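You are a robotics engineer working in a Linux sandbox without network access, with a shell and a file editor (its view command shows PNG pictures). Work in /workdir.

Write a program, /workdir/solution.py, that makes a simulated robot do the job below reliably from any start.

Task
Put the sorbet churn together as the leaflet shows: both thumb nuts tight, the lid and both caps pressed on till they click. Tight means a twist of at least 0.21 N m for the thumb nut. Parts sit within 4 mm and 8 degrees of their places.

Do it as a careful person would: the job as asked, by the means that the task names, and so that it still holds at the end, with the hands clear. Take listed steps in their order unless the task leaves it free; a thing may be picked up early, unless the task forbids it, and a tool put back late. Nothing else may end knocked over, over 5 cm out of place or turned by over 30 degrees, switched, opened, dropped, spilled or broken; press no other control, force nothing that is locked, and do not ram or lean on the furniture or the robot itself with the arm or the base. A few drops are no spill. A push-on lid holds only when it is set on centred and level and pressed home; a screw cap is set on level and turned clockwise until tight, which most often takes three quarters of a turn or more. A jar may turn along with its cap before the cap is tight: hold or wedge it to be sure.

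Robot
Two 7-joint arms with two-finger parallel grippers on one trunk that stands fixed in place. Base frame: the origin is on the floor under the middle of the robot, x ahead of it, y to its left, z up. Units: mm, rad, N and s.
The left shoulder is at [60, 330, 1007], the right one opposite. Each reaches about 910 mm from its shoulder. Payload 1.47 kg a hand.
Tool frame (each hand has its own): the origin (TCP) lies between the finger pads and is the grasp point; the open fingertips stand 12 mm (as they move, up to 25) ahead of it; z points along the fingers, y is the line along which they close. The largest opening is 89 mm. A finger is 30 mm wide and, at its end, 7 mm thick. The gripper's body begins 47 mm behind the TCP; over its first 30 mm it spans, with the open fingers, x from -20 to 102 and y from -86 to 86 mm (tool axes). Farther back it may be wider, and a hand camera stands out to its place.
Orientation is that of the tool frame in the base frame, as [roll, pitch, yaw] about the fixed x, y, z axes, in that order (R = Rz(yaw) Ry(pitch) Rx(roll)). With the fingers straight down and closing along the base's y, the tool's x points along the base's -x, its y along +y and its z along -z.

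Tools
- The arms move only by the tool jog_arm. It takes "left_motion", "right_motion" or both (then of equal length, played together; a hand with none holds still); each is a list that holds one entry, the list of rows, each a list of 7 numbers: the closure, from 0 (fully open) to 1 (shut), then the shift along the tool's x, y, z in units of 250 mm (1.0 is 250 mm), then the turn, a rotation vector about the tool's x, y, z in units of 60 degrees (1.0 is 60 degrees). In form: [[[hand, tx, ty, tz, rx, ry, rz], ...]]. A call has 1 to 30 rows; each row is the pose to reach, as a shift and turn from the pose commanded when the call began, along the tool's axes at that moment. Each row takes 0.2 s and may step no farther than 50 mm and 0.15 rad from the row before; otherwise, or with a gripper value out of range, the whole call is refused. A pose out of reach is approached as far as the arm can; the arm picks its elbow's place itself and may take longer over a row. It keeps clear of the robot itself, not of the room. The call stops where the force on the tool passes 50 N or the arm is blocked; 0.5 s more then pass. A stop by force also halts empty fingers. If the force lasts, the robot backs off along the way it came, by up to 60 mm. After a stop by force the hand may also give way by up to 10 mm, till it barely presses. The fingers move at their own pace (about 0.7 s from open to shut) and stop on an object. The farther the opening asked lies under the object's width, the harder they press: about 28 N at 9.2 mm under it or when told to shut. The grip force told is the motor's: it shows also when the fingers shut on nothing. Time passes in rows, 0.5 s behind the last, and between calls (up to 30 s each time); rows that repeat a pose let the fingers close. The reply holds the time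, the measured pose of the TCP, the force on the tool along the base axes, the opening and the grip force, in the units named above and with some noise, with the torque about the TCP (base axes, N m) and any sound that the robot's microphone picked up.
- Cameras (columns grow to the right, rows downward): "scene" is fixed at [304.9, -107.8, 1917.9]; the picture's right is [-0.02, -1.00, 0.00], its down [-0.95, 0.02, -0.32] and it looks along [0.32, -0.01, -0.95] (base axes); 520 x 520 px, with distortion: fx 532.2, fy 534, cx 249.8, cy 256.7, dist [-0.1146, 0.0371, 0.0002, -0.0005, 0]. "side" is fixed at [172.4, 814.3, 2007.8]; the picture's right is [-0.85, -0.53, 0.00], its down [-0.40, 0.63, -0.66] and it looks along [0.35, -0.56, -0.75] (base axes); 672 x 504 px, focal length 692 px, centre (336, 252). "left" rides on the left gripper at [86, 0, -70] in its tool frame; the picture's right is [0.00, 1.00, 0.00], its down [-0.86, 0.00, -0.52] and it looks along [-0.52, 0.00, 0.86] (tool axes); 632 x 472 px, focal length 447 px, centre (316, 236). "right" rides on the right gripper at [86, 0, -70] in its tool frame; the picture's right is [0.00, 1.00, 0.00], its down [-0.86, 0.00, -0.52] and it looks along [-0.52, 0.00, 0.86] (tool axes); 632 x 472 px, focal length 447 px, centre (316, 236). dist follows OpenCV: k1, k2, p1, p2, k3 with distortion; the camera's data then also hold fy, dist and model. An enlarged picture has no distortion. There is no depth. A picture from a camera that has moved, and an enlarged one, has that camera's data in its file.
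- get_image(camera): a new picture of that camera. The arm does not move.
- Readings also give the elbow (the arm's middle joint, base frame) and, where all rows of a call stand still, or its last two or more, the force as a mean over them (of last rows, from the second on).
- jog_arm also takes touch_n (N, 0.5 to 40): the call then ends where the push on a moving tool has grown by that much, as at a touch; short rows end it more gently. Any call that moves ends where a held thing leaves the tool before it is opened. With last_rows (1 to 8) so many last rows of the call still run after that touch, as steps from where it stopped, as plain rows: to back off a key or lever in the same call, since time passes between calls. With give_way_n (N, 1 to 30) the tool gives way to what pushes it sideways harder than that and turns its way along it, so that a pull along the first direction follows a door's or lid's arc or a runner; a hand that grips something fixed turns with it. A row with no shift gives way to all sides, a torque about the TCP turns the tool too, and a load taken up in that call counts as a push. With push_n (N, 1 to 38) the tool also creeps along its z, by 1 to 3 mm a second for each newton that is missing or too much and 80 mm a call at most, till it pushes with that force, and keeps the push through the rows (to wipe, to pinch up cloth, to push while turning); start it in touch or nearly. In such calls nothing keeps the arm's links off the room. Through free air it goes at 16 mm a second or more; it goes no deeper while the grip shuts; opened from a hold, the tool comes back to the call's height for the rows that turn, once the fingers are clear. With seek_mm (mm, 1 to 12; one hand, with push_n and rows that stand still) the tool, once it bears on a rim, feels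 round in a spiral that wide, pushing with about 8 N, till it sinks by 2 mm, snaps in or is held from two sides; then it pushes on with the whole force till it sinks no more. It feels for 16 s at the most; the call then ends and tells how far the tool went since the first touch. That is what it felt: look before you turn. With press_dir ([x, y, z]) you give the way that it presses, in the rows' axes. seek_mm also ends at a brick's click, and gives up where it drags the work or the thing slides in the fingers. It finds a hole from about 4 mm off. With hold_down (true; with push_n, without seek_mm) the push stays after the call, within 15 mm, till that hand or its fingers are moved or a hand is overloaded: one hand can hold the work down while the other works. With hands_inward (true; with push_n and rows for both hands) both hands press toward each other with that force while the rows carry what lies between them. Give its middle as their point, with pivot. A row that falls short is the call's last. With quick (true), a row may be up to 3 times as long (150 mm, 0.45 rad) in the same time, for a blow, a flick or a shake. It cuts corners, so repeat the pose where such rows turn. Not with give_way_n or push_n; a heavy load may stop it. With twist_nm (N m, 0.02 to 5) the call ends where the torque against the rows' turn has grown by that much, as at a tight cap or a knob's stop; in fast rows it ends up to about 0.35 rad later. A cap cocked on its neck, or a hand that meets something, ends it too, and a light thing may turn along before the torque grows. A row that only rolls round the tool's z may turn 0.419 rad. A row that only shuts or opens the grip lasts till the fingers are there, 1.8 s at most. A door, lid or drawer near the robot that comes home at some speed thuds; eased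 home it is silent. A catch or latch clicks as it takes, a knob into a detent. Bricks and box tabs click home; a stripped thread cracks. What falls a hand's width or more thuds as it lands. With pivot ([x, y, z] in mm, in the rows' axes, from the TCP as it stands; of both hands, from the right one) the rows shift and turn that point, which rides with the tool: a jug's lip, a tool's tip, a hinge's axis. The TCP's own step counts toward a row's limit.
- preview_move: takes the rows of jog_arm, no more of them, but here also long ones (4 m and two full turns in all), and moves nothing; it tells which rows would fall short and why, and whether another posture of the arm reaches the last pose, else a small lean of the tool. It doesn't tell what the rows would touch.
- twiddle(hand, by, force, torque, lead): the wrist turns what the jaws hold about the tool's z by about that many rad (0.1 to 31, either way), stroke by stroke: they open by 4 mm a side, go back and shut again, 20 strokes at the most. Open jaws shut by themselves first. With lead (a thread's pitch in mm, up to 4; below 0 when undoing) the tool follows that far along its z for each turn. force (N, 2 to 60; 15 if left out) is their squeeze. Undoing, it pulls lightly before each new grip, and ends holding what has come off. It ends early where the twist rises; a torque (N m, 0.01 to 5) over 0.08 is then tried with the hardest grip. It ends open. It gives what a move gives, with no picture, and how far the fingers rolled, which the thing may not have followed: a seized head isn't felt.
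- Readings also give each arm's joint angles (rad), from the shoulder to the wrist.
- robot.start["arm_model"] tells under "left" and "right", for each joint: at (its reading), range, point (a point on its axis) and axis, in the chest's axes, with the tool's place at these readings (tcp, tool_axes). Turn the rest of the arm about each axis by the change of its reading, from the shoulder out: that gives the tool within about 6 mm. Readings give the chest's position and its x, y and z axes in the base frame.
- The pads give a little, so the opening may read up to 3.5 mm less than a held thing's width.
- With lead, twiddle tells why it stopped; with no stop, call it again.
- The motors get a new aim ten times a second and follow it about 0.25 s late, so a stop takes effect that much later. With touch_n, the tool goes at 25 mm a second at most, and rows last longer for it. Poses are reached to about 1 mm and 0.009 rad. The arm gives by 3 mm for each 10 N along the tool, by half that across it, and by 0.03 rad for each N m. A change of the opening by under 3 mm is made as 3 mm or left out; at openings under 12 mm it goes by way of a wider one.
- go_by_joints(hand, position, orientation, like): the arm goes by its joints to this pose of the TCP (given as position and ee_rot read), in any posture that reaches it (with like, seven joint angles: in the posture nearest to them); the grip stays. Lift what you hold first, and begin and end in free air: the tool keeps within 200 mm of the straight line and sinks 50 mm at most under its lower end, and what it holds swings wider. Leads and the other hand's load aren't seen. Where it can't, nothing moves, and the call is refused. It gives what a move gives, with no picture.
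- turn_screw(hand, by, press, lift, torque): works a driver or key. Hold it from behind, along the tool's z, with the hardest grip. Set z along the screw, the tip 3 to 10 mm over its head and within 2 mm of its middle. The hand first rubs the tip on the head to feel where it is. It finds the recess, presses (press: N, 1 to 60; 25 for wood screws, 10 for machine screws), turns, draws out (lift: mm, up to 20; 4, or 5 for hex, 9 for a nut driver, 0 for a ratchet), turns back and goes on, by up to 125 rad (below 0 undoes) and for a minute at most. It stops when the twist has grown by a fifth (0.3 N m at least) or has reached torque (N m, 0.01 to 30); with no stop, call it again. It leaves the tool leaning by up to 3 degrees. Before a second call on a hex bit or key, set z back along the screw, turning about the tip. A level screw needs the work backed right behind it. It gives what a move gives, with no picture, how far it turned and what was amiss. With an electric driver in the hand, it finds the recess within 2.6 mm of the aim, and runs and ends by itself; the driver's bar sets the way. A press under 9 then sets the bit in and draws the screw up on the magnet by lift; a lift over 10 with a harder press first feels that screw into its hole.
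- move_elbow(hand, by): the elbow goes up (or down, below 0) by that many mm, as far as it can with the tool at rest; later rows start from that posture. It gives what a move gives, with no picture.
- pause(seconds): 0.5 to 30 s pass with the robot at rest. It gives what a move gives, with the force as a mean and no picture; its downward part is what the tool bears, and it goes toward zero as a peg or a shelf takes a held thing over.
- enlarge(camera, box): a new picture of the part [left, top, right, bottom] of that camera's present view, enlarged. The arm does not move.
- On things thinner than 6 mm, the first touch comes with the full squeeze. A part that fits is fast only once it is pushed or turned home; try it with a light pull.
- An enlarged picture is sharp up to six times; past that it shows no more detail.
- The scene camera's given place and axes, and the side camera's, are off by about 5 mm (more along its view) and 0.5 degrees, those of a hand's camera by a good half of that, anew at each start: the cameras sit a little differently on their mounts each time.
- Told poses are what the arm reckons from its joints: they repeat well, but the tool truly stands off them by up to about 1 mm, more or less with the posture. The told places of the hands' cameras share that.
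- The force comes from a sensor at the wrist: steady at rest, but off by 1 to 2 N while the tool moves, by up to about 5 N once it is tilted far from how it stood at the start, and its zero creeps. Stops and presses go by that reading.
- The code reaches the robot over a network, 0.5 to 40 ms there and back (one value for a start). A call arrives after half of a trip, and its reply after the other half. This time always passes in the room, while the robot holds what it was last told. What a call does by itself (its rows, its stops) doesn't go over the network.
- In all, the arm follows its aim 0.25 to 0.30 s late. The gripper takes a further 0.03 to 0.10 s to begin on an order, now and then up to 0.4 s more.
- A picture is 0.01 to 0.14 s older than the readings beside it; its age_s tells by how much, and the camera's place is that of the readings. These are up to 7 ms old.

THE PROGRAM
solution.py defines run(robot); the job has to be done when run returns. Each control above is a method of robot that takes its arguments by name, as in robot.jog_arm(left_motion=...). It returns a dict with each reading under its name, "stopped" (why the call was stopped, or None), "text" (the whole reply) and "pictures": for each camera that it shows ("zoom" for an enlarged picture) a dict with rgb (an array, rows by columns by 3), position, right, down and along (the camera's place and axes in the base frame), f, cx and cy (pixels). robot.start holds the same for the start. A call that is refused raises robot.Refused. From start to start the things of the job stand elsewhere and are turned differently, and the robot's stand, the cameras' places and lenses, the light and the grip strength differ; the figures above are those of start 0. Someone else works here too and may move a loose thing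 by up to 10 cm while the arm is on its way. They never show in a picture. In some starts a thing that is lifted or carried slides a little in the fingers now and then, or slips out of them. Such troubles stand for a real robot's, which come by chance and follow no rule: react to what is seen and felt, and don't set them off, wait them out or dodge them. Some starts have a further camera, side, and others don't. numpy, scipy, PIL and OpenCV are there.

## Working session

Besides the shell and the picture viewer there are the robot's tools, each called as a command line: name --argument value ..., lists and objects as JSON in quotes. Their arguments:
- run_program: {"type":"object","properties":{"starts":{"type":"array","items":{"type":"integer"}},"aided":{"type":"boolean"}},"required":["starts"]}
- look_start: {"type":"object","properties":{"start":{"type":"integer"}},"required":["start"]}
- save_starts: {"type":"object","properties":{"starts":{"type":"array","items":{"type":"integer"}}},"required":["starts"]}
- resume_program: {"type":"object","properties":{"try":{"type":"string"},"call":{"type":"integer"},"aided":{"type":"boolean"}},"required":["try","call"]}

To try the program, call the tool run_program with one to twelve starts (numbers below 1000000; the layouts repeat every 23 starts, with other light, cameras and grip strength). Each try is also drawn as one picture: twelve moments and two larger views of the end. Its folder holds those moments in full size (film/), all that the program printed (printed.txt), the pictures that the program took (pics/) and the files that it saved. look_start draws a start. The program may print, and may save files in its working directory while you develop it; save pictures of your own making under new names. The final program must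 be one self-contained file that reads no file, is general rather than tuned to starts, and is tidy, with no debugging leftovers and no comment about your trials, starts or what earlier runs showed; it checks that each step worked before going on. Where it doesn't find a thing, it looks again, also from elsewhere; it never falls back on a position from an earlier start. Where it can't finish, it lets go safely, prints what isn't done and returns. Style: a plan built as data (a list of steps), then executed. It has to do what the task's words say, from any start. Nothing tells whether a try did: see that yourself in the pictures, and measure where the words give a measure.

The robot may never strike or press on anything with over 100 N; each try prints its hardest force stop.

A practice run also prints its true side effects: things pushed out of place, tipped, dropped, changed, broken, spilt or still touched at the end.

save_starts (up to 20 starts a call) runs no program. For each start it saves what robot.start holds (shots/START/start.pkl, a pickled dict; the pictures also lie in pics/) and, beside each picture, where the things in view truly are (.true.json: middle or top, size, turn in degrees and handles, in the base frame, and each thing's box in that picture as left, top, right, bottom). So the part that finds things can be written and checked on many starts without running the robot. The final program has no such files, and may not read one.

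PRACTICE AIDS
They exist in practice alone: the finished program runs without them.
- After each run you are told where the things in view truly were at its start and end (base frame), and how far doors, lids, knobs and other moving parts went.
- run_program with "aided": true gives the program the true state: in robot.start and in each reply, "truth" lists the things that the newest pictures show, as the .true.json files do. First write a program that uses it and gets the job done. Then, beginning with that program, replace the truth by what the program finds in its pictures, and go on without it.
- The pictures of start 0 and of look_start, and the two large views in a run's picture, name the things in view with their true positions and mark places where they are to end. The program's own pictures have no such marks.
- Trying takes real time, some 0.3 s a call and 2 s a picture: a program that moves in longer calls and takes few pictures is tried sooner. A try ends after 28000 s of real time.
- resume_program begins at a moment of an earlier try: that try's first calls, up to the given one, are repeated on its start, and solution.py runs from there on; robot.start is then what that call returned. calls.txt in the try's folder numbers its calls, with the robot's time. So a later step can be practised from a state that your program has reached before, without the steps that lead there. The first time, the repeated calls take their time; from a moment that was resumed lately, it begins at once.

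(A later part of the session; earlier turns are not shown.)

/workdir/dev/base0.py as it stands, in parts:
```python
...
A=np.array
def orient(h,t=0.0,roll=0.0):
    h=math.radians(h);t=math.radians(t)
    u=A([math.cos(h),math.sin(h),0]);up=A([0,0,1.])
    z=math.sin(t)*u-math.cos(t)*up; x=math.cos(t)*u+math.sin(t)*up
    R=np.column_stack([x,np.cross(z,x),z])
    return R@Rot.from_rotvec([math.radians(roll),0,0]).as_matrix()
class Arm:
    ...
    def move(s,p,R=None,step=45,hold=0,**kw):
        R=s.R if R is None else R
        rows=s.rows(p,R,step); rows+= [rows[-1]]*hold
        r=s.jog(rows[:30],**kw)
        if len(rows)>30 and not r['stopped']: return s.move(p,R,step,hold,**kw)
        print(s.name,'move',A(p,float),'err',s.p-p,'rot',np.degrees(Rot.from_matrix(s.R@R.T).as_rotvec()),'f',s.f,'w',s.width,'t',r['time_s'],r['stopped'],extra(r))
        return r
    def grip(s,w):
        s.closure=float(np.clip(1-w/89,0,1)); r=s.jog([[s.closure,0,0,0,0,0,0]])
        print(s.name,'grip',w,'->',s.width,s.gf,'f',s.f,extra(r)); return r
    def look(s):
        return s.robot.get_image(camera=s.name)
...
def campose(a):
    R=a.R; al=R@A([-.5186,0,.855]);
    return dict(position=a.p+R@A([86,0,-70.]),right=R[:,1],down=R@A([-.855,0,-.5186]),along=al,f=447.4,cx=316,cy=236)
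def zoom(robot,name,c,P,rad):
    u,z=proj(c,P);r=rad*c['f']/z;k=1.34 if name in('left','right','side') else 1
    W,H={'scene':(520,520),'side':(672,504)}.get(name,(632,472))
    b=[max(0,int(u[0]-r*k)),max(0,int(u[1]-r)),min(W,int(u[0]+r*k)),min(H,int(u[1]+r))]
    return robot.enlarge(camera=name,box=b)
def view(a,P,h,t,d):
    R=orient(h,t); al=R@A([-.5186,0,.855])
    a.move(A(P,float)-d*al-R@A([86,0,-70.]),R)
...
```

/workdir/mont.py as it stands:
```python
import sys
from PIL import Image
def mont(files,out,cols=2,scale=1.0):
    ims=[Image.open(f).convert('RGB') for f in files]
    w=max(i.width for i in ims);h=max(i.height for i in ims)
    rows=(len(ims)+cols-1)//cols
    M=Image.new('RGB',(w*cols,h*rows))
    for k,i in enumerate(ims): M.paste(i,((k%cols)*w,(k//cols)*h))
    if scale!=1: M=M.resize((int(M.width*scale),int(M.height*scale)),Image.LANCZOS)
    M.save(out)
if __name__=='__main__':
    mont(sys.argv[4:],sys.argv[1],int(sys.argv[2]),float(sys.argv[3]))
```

View /tmp/a.png

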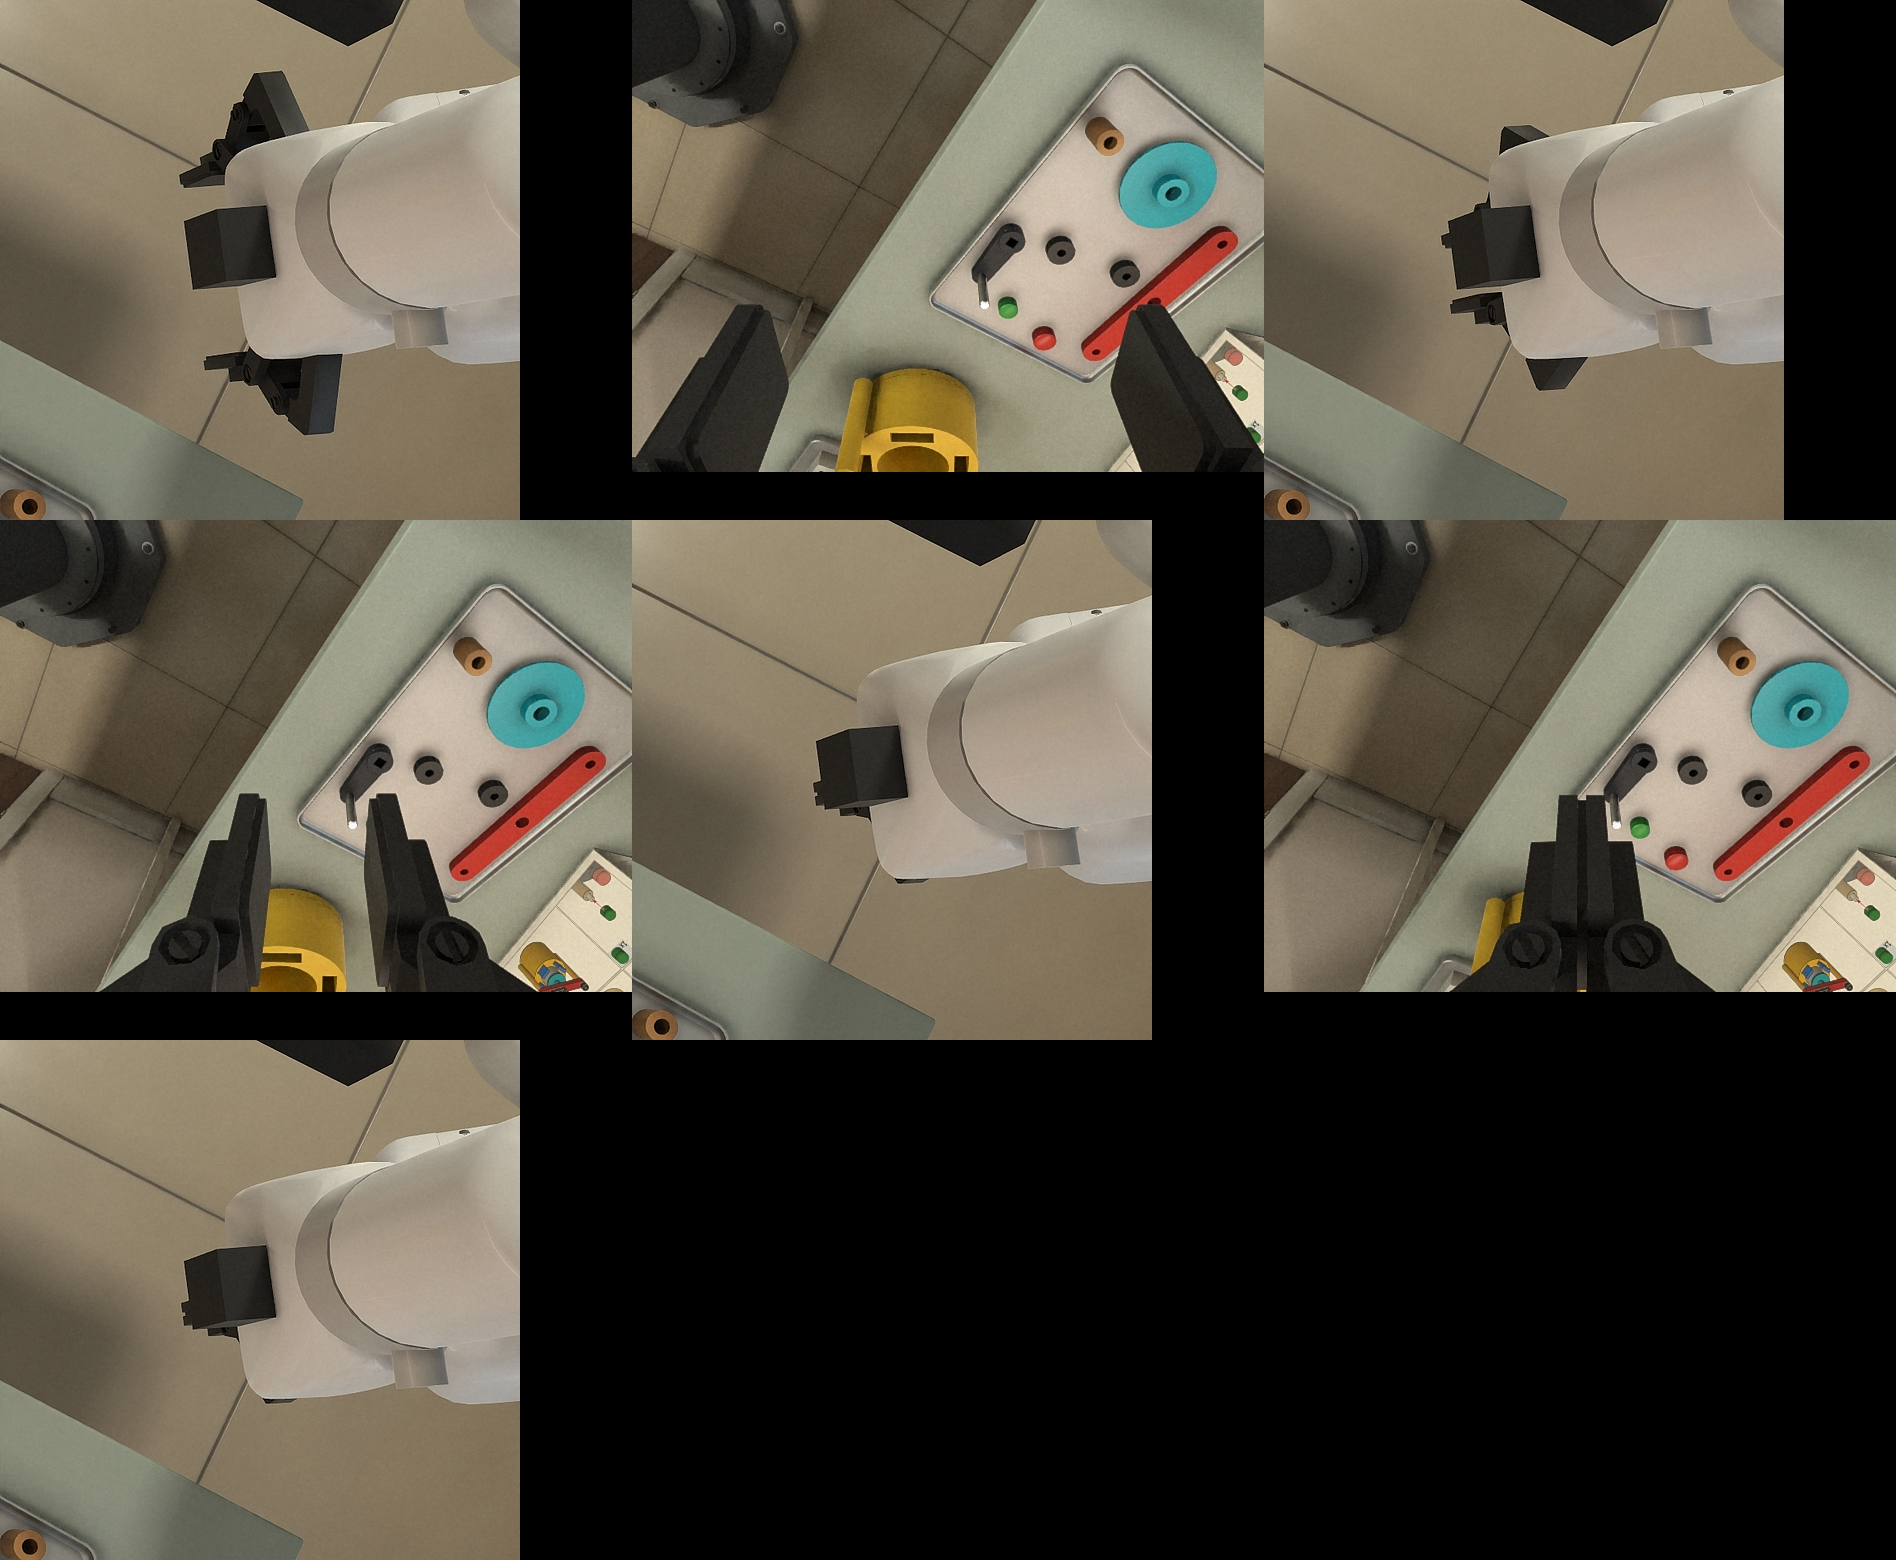

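View /tmp/b.png

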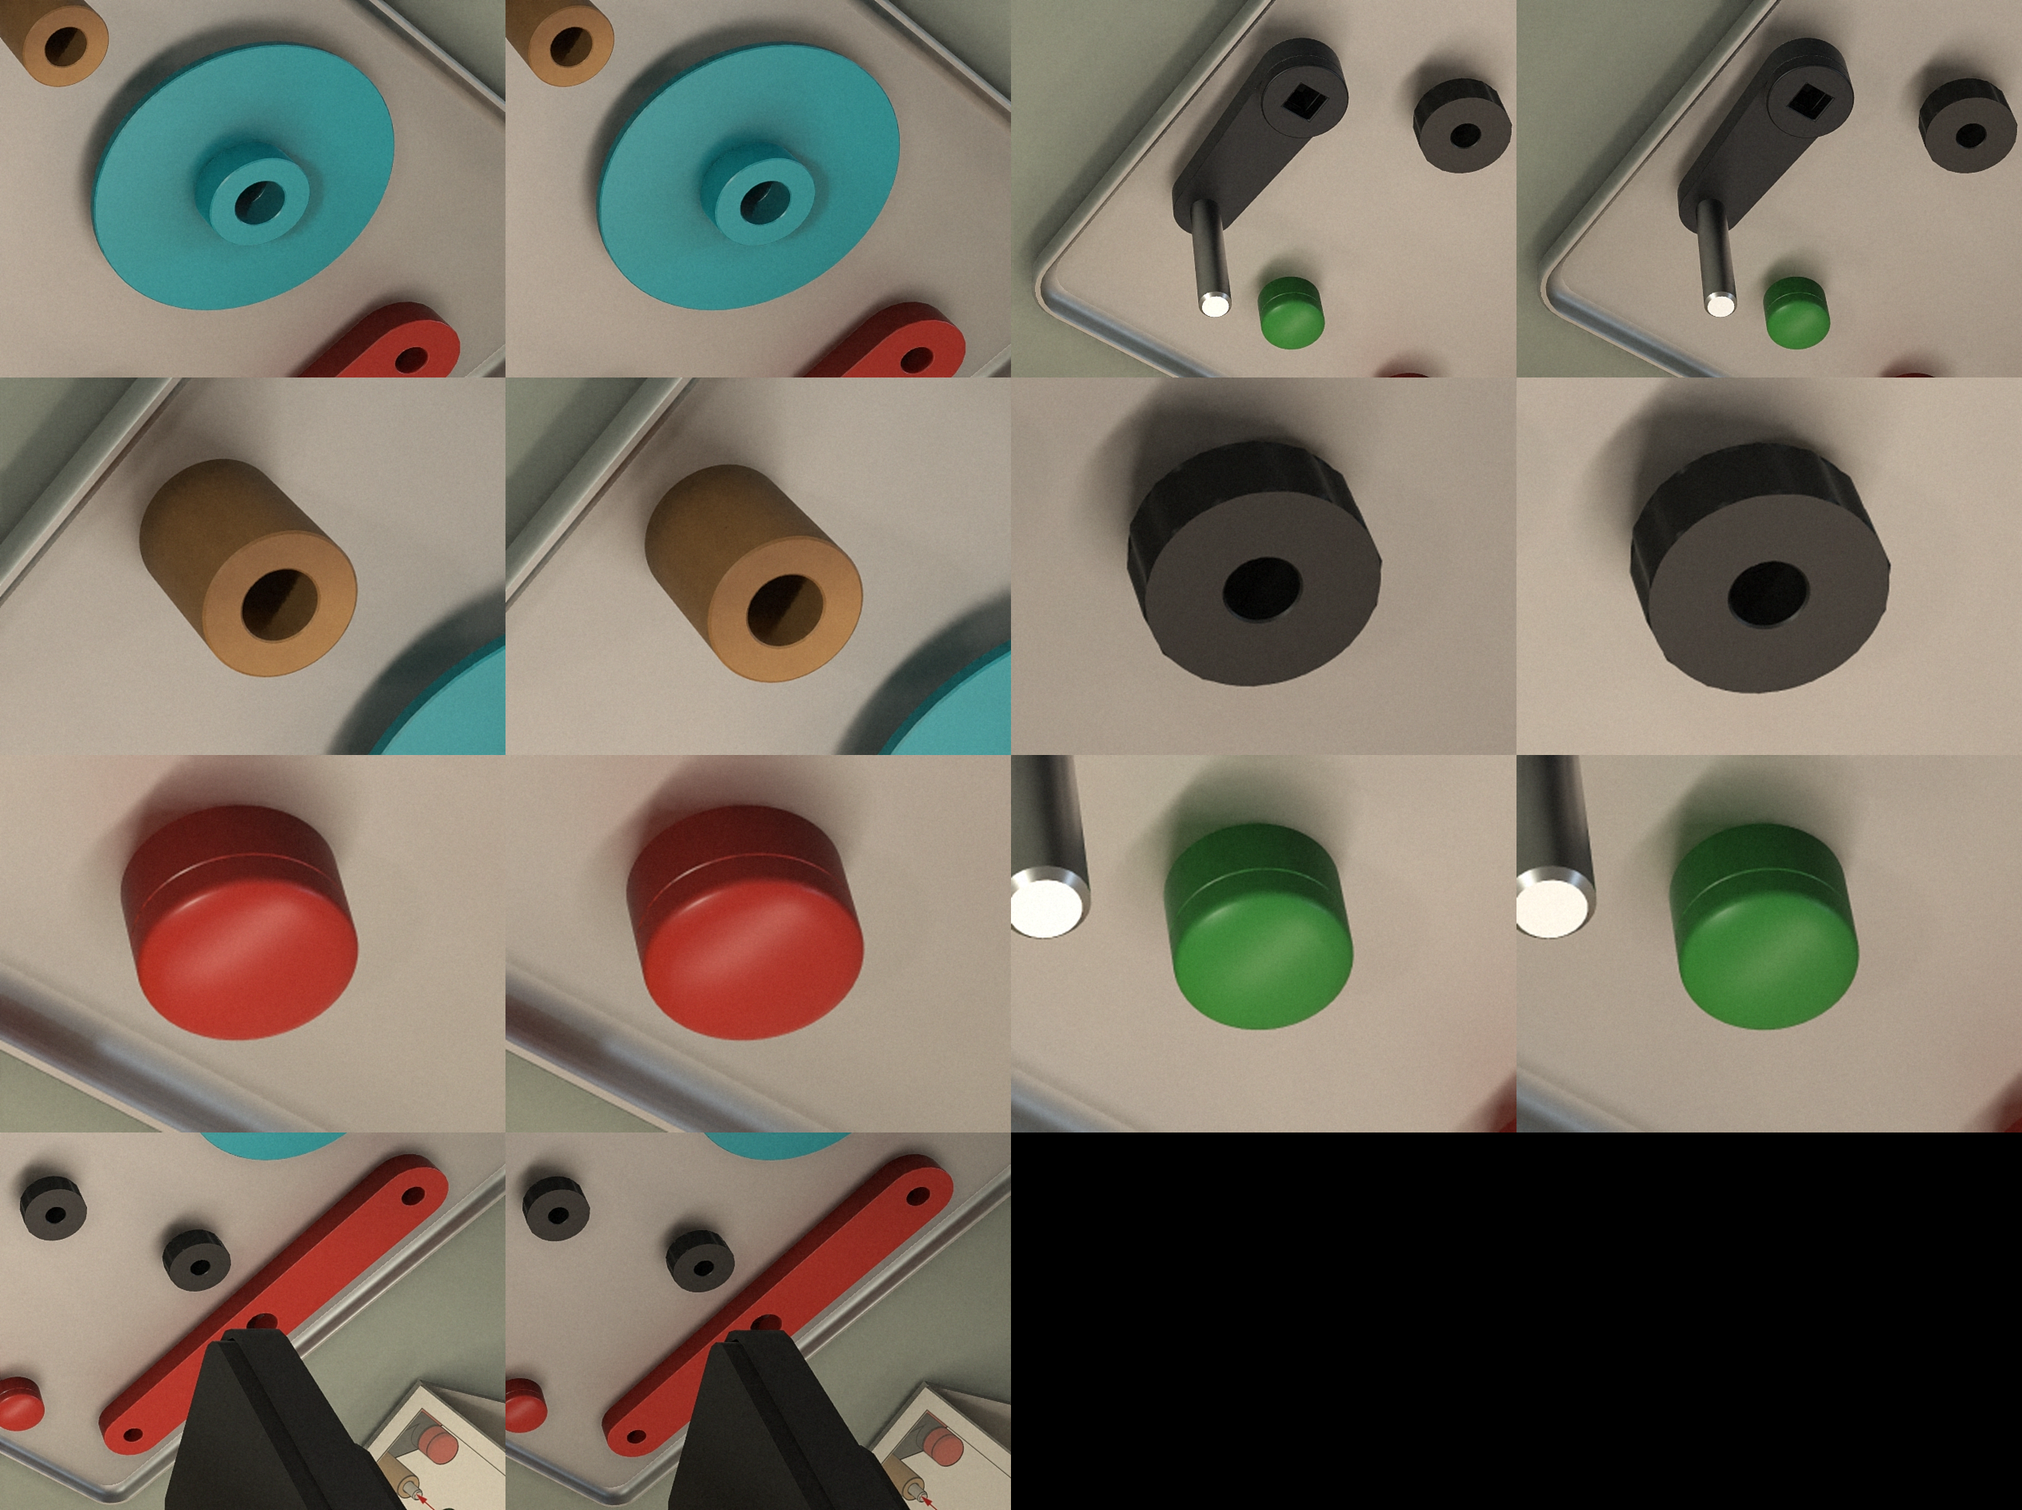

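View /tmp/c.png

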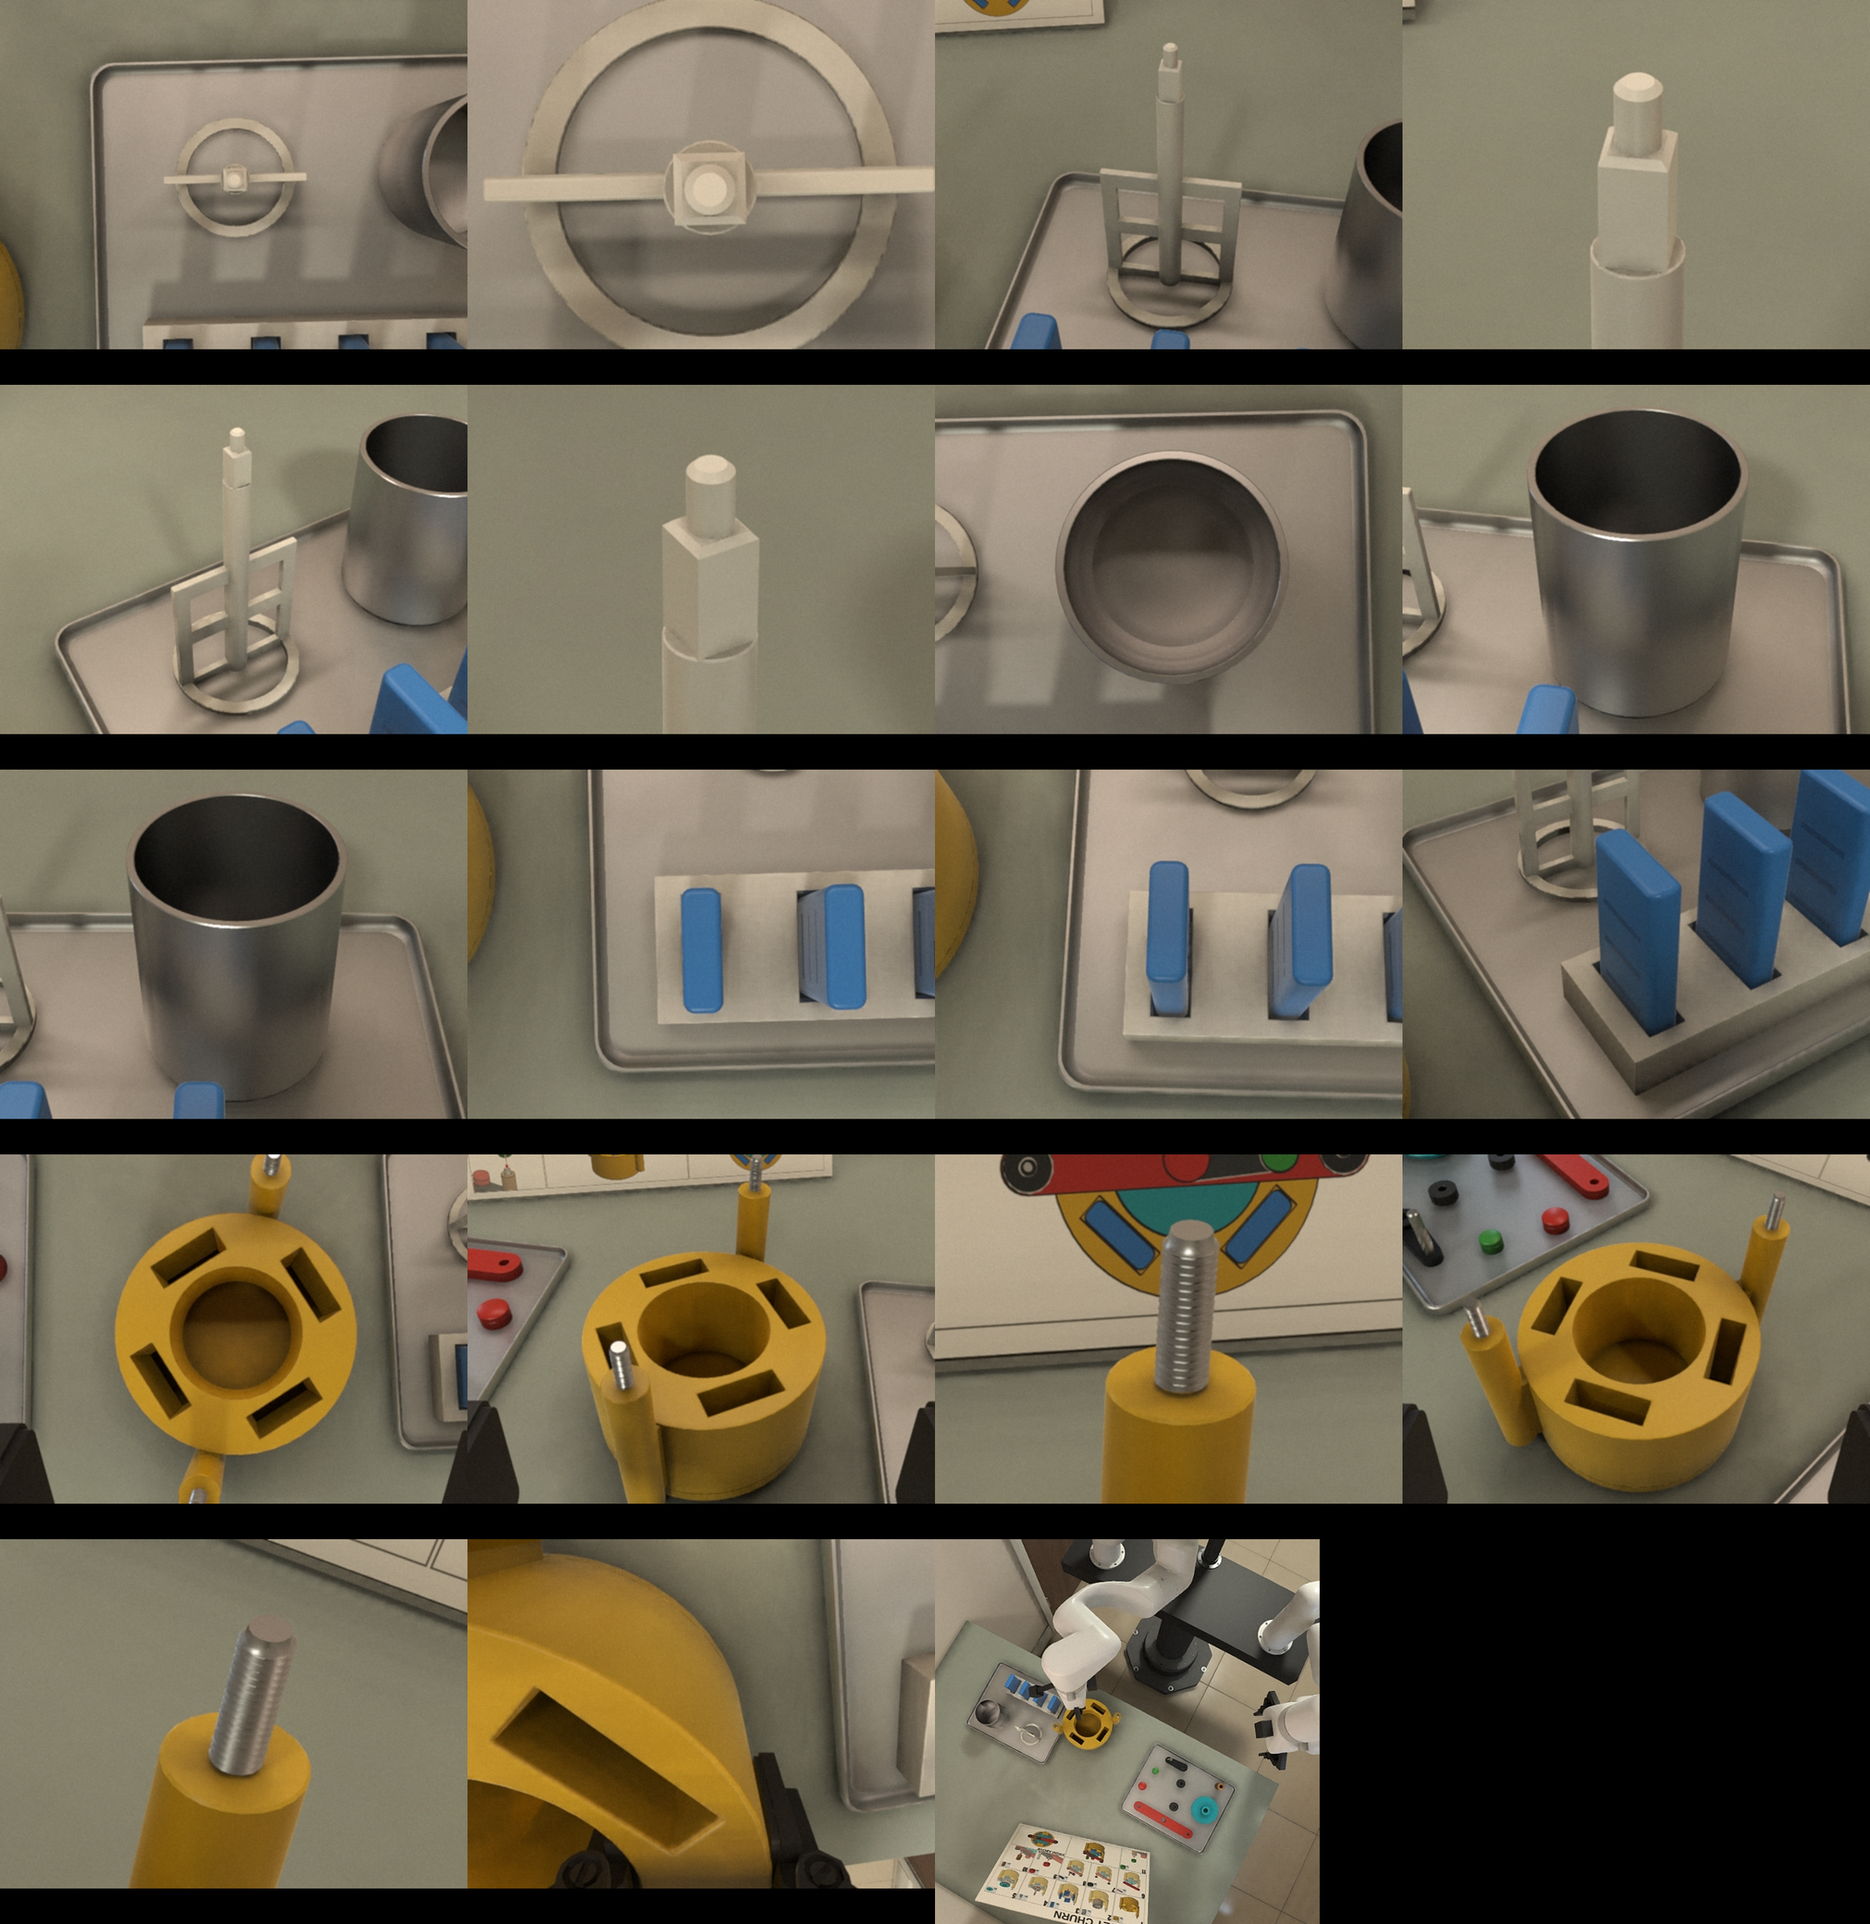

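```bash
cd /workdir/dev; cat >> base0.py <<'E'
def home(a):
    y=330 if a.name=='left' else -330
    s=(1 if a.name=='left' else -1)*np.sign(a.q[6])
    a.move([480,y,1050],orient(180));a.move([480,y,1050],orient(90*s));a.move([500,y,1050],orient(0,20))
REC=[]
def rec(a,r,tag):
    c=list(r['pictures'].values())[0]
    REC.append(dict(tag=tag,hand=a.name,p=a.p.copy(),R=a.R.copy(),w=a.width,pic=c,q=a.q.copy()))
E
cat > e3.py <<'E'
def run(robot):
    L=Arm(robot,'left');Rr=Arm(robot,'right');T={}
    for t in robot.start['truth']: T.setdefault(t['name'],[]).append(A(t['centre']))
    home(L);home(Rr)
    L.move([640,330,900],orient(0,30))
    for w in (89,60,44,28,14,0):
        L.grip(w); rec(L,L.look(),'fingers')
    for n,rad in [('canister lid',55),('crank',50),('wooden grip',26),('thumb nut',20),('red hub cap',20),('green grip cap',18),('cross bar',100)]:
        for h,t in ((0,31),(-45,0),(20,65)):
            view(L,T[n][0],h,t,220 if t<60 else 250)
            rec(L,zoom(robot,'left',campose(L),T[n][0],rad),n)
    for h,t in ((-30,31),(-90,20),(20,10),(-40,50),(-140,5)):
        view(L,T['churn tub'][0],h,t,270); rec(L,L.look(),'churn tub')
    L.move([550,400,1050],orient(0,30))
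    for h,t in ((30,31),(90,20),(-20,10),(40,50),(140,5)):
        view(Rr,T['churn tub'][0],h,t,270); rec(Rr,Rr.look(),'churn tub')
    Rr.move([560,-200,1000],orient(0,20))
    for w in (89,60,44,28,14,0):
        Rr.grip(w); rec(Rr,Rr.look(),'fingers')
    for n,rad in [('churn paddle',85),('steel canister',70),('freezer pack',70)]:
        for h,t in ((0,31),(10,70),(70,5)):
            view(Rr,T[n][0]+A([0,0,20]),h,t,290)
            rec(Rr,zoom(robot,'right',campose(Rr),T[n][0],rad),n)
            if n=='churn paddle': rec(Rr,zoom(robot,'right',campose(Rr),T[n][0]+A([0,0,60]),22),n)
    pickle.dump((REC,robot.start['truth']),open('rec.pkl','wb'))
    L.move([600,300,1050],orient(0,0));Rr.move([500,-500,1050],orient(0,20))
    sd=robot.start['pictures']['side']; print(sd['position'],sd['along'])
    hd=math.degrees(math.atan2(sd['along'][1],sd['along'][0]))
    for w in (89,28):
        L.grip(w); L.move([560,150,1050],orient(hd,-25)); rec(L,zoom(robot,'side',sd,L.p-70*L.R[:,2],120),'gripper')
        L.move([560,150,1050],orient(hd+90,0)); rec(L,zoom(robot,'side',sd,L.p-70*L.R[:,2],120),'gripper')
    pickle.dump((REC,robot.start['truth']),open('rec.pkl','wb'))
E
cat base0.py e3.py > ../solution.py
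```

```text
(no output)
```

run_program --starts '[7]' --aided true

```text
start 7: the program ran to its end; ended at 162 s after 128 calls; force stops 0; side effects: none; picture: runs/005_start7/film.png
truly, at the start (base frame, mm): churn tub middle [679.0, -69.0, 818.0], turned 9.0 degrees; steel canister middle [750.0, -437.0, 794.0], turned -79.0 degrees; freezer pack middle [607.0, -301.0, 790.0], turned 11.0 degrees; freezer pack middle [616.0, -350.0, 790.0], turned 11.0 degrees; freezer pack middle [625.0, -400.0, 790.0], turned 11.0 degrees; freezer pack middle [635.0, -449.0, 790.0], turned 11.0 degrees; churn paddle middle [726.0, -314.0, 821.0], turned -79.0 degrees; cross bar middle [770.0, 210.0, 750.0], turned -90.0 degrees; crank middle [609.0, 221.0, 772.0], turned 89.0 degrees; wooden grip middle [819.0, 294.0, 758.0], turned -119.0 degrees; canister lid middle [680.0, 310.0, 755.0], turned -90.0 degrees; thumb nut middle [589.0, 297.0, 751.0], turned -90.0 degrees; thumb nut middle [715.0, 177.0, 751.0], turned 1.0 degrees; red hub cap middle [710.0, 102.0, 751.0], turned -90.0 degrees; green grip cap middle [648.0, 115.0, 751.0], turned -90.0 degrees; baking tray middle [688.0, 220.0, 746.0], turned -90.0 degrees
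truly, at the end (base frame, mm): churn tub middle [679.0, -69.0, 818.0], turned 9.0 degrees; steel canister middle [750.0, -437.0, 794.0], turned -79.0 degrees; freezer pack middle [607.0, -301.0, 790.0], turned 11.0 degrees; freezer pack middle [616.0, -350.0, 790.0], turned 11.0 degrees; freezer pack middle [625.0, -400.0, 790.0], turned 11.0 degrees; freezer pack middle [635.0, -449.0, 790.0], turned 11.0 degrees; churn paddle middle [726.0, -314.0, 821.0], turned -79.0 degrees; cross bar middle [770.0, 210.0, 750.0], turned -90.0 degrees; crank middle [609.0, 221.0, 772.0], turned 89.0 degrees; wooden grip middle [819.0, 294.0, 758.0], turned -119.0 degrees; canister lid middle [680.0, 310.0, 755.0], turned -90.0 degrees; thumb nut middle [589.0, 297.0, 751.0], turned -90.0 degrees; thumb nut middle [715.0, 177.0, 751.0], turned 1.0 degrees; red hub cap middle [710.0, 102.0, 751.0], turned -90.0 degrees; green grip cap middle [648.0, 115.0, 751.0], turned -90.0 degrees; baking tray middle [688.0, 220.0, 746.0], turned -90.0 degrees
ove [ 607.01 -462.21  935.37] err [0.39 0.31 0.23] rot [-0.13  0.08  0.07] f [0.3 0.1 0.3] w 0.0 t 132.8 None 
right move [ 766.64 -391.29  996.89] err [-122.74  -31.51  -53.69] rot [ 33.03 -39.94 -40.48] f [0.6 0.  0.3] w 0.0 t 134.9 stopped in row 5 (right hand): the arm was blocked (forearm on something outside); the commanded pose is now the measured one the right forearm leant on something, up to 46 N | hardest press of base, trunk or arm so far: 43 N | stops so far: 1 | stopped in row 5 (right hand): the arm was blocked (forearm on something outside); the commanded pose is now the measured one
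right move [ 570.55 -301.    995.7 ] err [-0.35 -0.2   0.  ] rot [ 0.08 -0.23  0.05] f [ 0.4 -0.3 -0.1] w 0.0 t 136.7 None hardest press of base, trunk or arm so far: 43 N | stops so far: 1
right move [ 464.01 -326.21  931.37] err [0.09 1.01 0.43] rot [ 0.02  0.05 -0.  ] f [ 0.2 -0.3  0.8] w 0.0 t 138.6 None hardest press of base, trunk or arm so far: 43 N | stops so far: 1
right move [ 623.64 -255.29  992.89] err [-1.04 -1.31 -1.39] rot [-0.13  0.01 -0.16] f [ 0.5 -0.1  0.2] w 0.0 t 142.9 None hardest press of base, trunk or arm so far: 43 N | stops so far: 1
left move [ 600.  300. 1050.] err [ 0.1 -1.2  1.3] rot [ 0.21 -0.   -0.11] f [-0.2  0.1  0. ] w 0.0 t 144.4 None hardest press of base, trunk or arm so far: 43 N | stops so far: 1
right move [ 500. -500. 1050.] err [1.5 1.1 0.5] rot [0.02 0.29 0.12] f [0.1 0.  0.3] w 0.0 t 147.6 None hardest press of base, trunk or arm so far: 43 N | stops so far: 1
[ 462.8  660.2 1619. ] [ 0.29 -0.61 -0.74]
left grip 89 -> 88.8 0.1 f [0.  0.2 0.1] hardest press of base, trunk or arm so far: 43 N | stops so far: 1
left move [ 560.  150. 1050.] err [ 0.  -0.4  0.1] rot [ 0.17 -0.13 -0.17] f [-0.4 -0.1  0.7] w 88.8 t 151.8 None hardest press of base, trunk or arm so far: 43 N | stops so far: 1
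left move [ 560.  150. 1050.] err [0.2 0.7 0.2] rot [-0.13  0.06  0.05] f [0.4 0.  0.1] w 88.8 t 154.9 None hardest press of base, trunk or arm so far: 43 N | stops so far: 1
left grip 28 -> 27.6 0.1 f [0.2 0.  0.1] hardest press of base, trunk or arm so far: 43 N | stops so far: 1
left move [ 560.  150. 1050.] err [-0.1  0.  -0.1] rot [-0.25  0.09 -0.28] f [-0.6 -0.3  0.3] w 27.6 t 159.1 None hardest press of base, trunk or arm so far: 43 N | stops so far: 1
left move [ 560.  150. 1050.] err [-0.2  0.2 -0.5] rot [-0.1   0.14  0.33] f [0.1 0.  0. ] w 27.6 t 162.1 None hardest press of base, trunk or arm so far: 43 N | stops so far: 1
```

```bash
cd /workdir; R=runs/005_start7; grep -n "reach\|stopped" $R/printed.txt | cut -c1-330; ls $R $R/film | tr '\n' ' '; python3 - <<'E'
import pickle,numpy as np
np.set_printoptions(precision=2,suppress=True,linewidth=150)
R,T=pickle.load(open('/workdir/runs/005_start7/rec.pkl','rb'))
for i,r in enumerate(R):
    if r['hand']=='right' and r['tag']!='fingers': print(i,r['tag'],r['p'],r['q'])
from PIL import Image
ims=[Image.fromarray(r['pic']['rgb']) for r in R[-4:]]
M=Image.new('RGB',(672*2,504*2))
for k,i in enumerate(ims): M.paste(i,((k%2)*672,(k//2)*504))
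M.save('/tmp/a.png')
print([r['pic']['f'] for r in R[-4:]])
E
python3 mont.py /tmp/b.png 2 1 $R/film/09* $R/film/10*
```

```text
21:left move [838.86 274.14 876.1 ] err [-19.06   6.46   0.5 ] rot [ -3.93 -10.03  14.92] f [ 0.6 -0.1  0.2] w 0.0 t 40.8 None left hand out of reach, approached as far as the arm can: row 5 (row 5: the arm is stretched; short by 3.0 mm and 0.052 rad)
33:left move [789.86 190.14 868.1 ] err [-8.26  1.46 -1.2 ] rot [-1.65 -4.08  5.46] f [ 0.2  0.  -0.1] w 0.0 t 72.3 None left hand out of reach, approached as far as the arm can: row 7 (row 7: the arm is stretched; short by 9.0 mm and 0.122 rad)
37:left move [702.75 -60.36 985.79] err [-8.75  0.46  0.61] rot [ -1.98  -3.08 -32.12] f [ 0.4 -0.3 -0.1] w 0.0 t 84.5 None left hand out of reach, approached as far as the arm can: row 11 (row 11: the arm is stretched; short by 4.0 mm and 0.157 rad)
39:left move [648.51 -94.58 982.95] err [-7.31 13.38 -4.15] rot [-7.89 -0.2  14.23] f [ 0.6  0.  -0.3] w 0.0 t 90.7 None left hand out of reach, approached as far as the arm can: row 13 (row 13: the arm is stretched; short by 9.0 mm and 0.157 rad)
55:right move [ 742.64 -268.29 1023.89] err [-2.94 -3.41 -1.89] rot [ 1.31 -1.02 -1.47] f [ 0.2 -0.4  0.1] w 0.0 t 127.5 None right hand out of reach, approached as far as the arm can: row 11 (row 11: the arm is stretched; short by 4.0 mm and 0.035 rad)
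58:right move [ 766.64 -391.29  996.89] err [-122.74  -31.51  -53.69] rot [ 33.03 -39.94 -40.48] f [0.6 0.  0.3] w 0.0 t 134.9 stopped in row 5 (right hand): the arm was blocked (forearm on something outside); the commanded pose is now the measured one the right forearm leant on something, up to 46 N | hardest press of base, tru
runs/005_start7: calls.txt film film.png pics printed.txt rec.pkl solution.py  runs/005_start7/film: 00_0s.png 01_13s.png 02_23s.png 03_43s.png 04_57s.png 05_68s.png 06_85s.png 07_97s.png 08_110s.png 09_130s.png 10_148s.png 11_162s.png 32 churn tub [647.3 -88.2 982.9] [ 0.07  0.24  0.32  1.93  0.01  0.46 -0.17]
33 churn tub [679.  -73.4 988.1] [-0.06  0.69  0.56  1.17 -0.01  1.23 -1.2 ]
34 churn tub [703.  -77.6 985.3] [ 0.39  0.73  0.04  0.97 -0.15  1.32  0.81]
35 churn tub [ 611.7 -125.3  962.6] [-0.9   0.34  1.37  2.26  0.96 -0.04 -1.38]
36 churn tub [648.5 -44.  983.3] [ 0.1   0.85  0.71  0.87 -0.43  1.58 -1.81]
43 churn paddle [ 689.7 -315.1 1026.3] [-0.38  0.18  0.43  1.88 -0.16  0.58  0.14]
44 churn paddle [ 689.7 -315.1 1026.3] [-0.38  0.18  0.43  1.88 -0.16  0.58  0.14]
45 churn paddle [ 582.7 -338.7  961.9] [-1.26  0.41  1.14  2.7  -0.21 -0.88 -0.33]
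46 churn paddle [ 582.7 -338.7  961.9] [-1.26  0.41  1.14  2.7  -0.21 -0.88 -0.33]
47 churn paddle [ 739.7 -271.7 1022. ] [-0.22  1.    0.97  0.57 -0.69  1.69 -0.93]
48 churn paddle [ 739.7 -271.7 1022. ] [-0.22  1.    0.97  0.57 -0.69  1.69 -0.93]
49 steel canister [ 713.1 -436.9 1000.1] [-1.06  0.5   1.02  1.76 -0.56  0.61  0.17]
50 steel canister [ 607.4 -461.9  935.6] [-1.34  0.59  0.84  2.45 -0.74 -0.73 -0.15]
51 steel canister [ 643.9 -422.8  943.2] [-1.52  0.77  1.19  2.2  -1.25 -0.09  0.11]
52 freezer pack [ 570.2 -301.2  995.7] [-1.92  0.43  2.03  2.33 -0.81  0.57  0.64]
53 freezer pack [ 464.1 -325.2  931.8] [-2.21  1.06  1.76  2.85 -2.93  0.42  1.87]
54 freezer pack [ 622.6 -256.6  991.5] [-0.9   0.84  1.49  1.57 -0.79  1.44 -0.61]
[1529.7, 1478.0, 1529.7, 1478.0]
```

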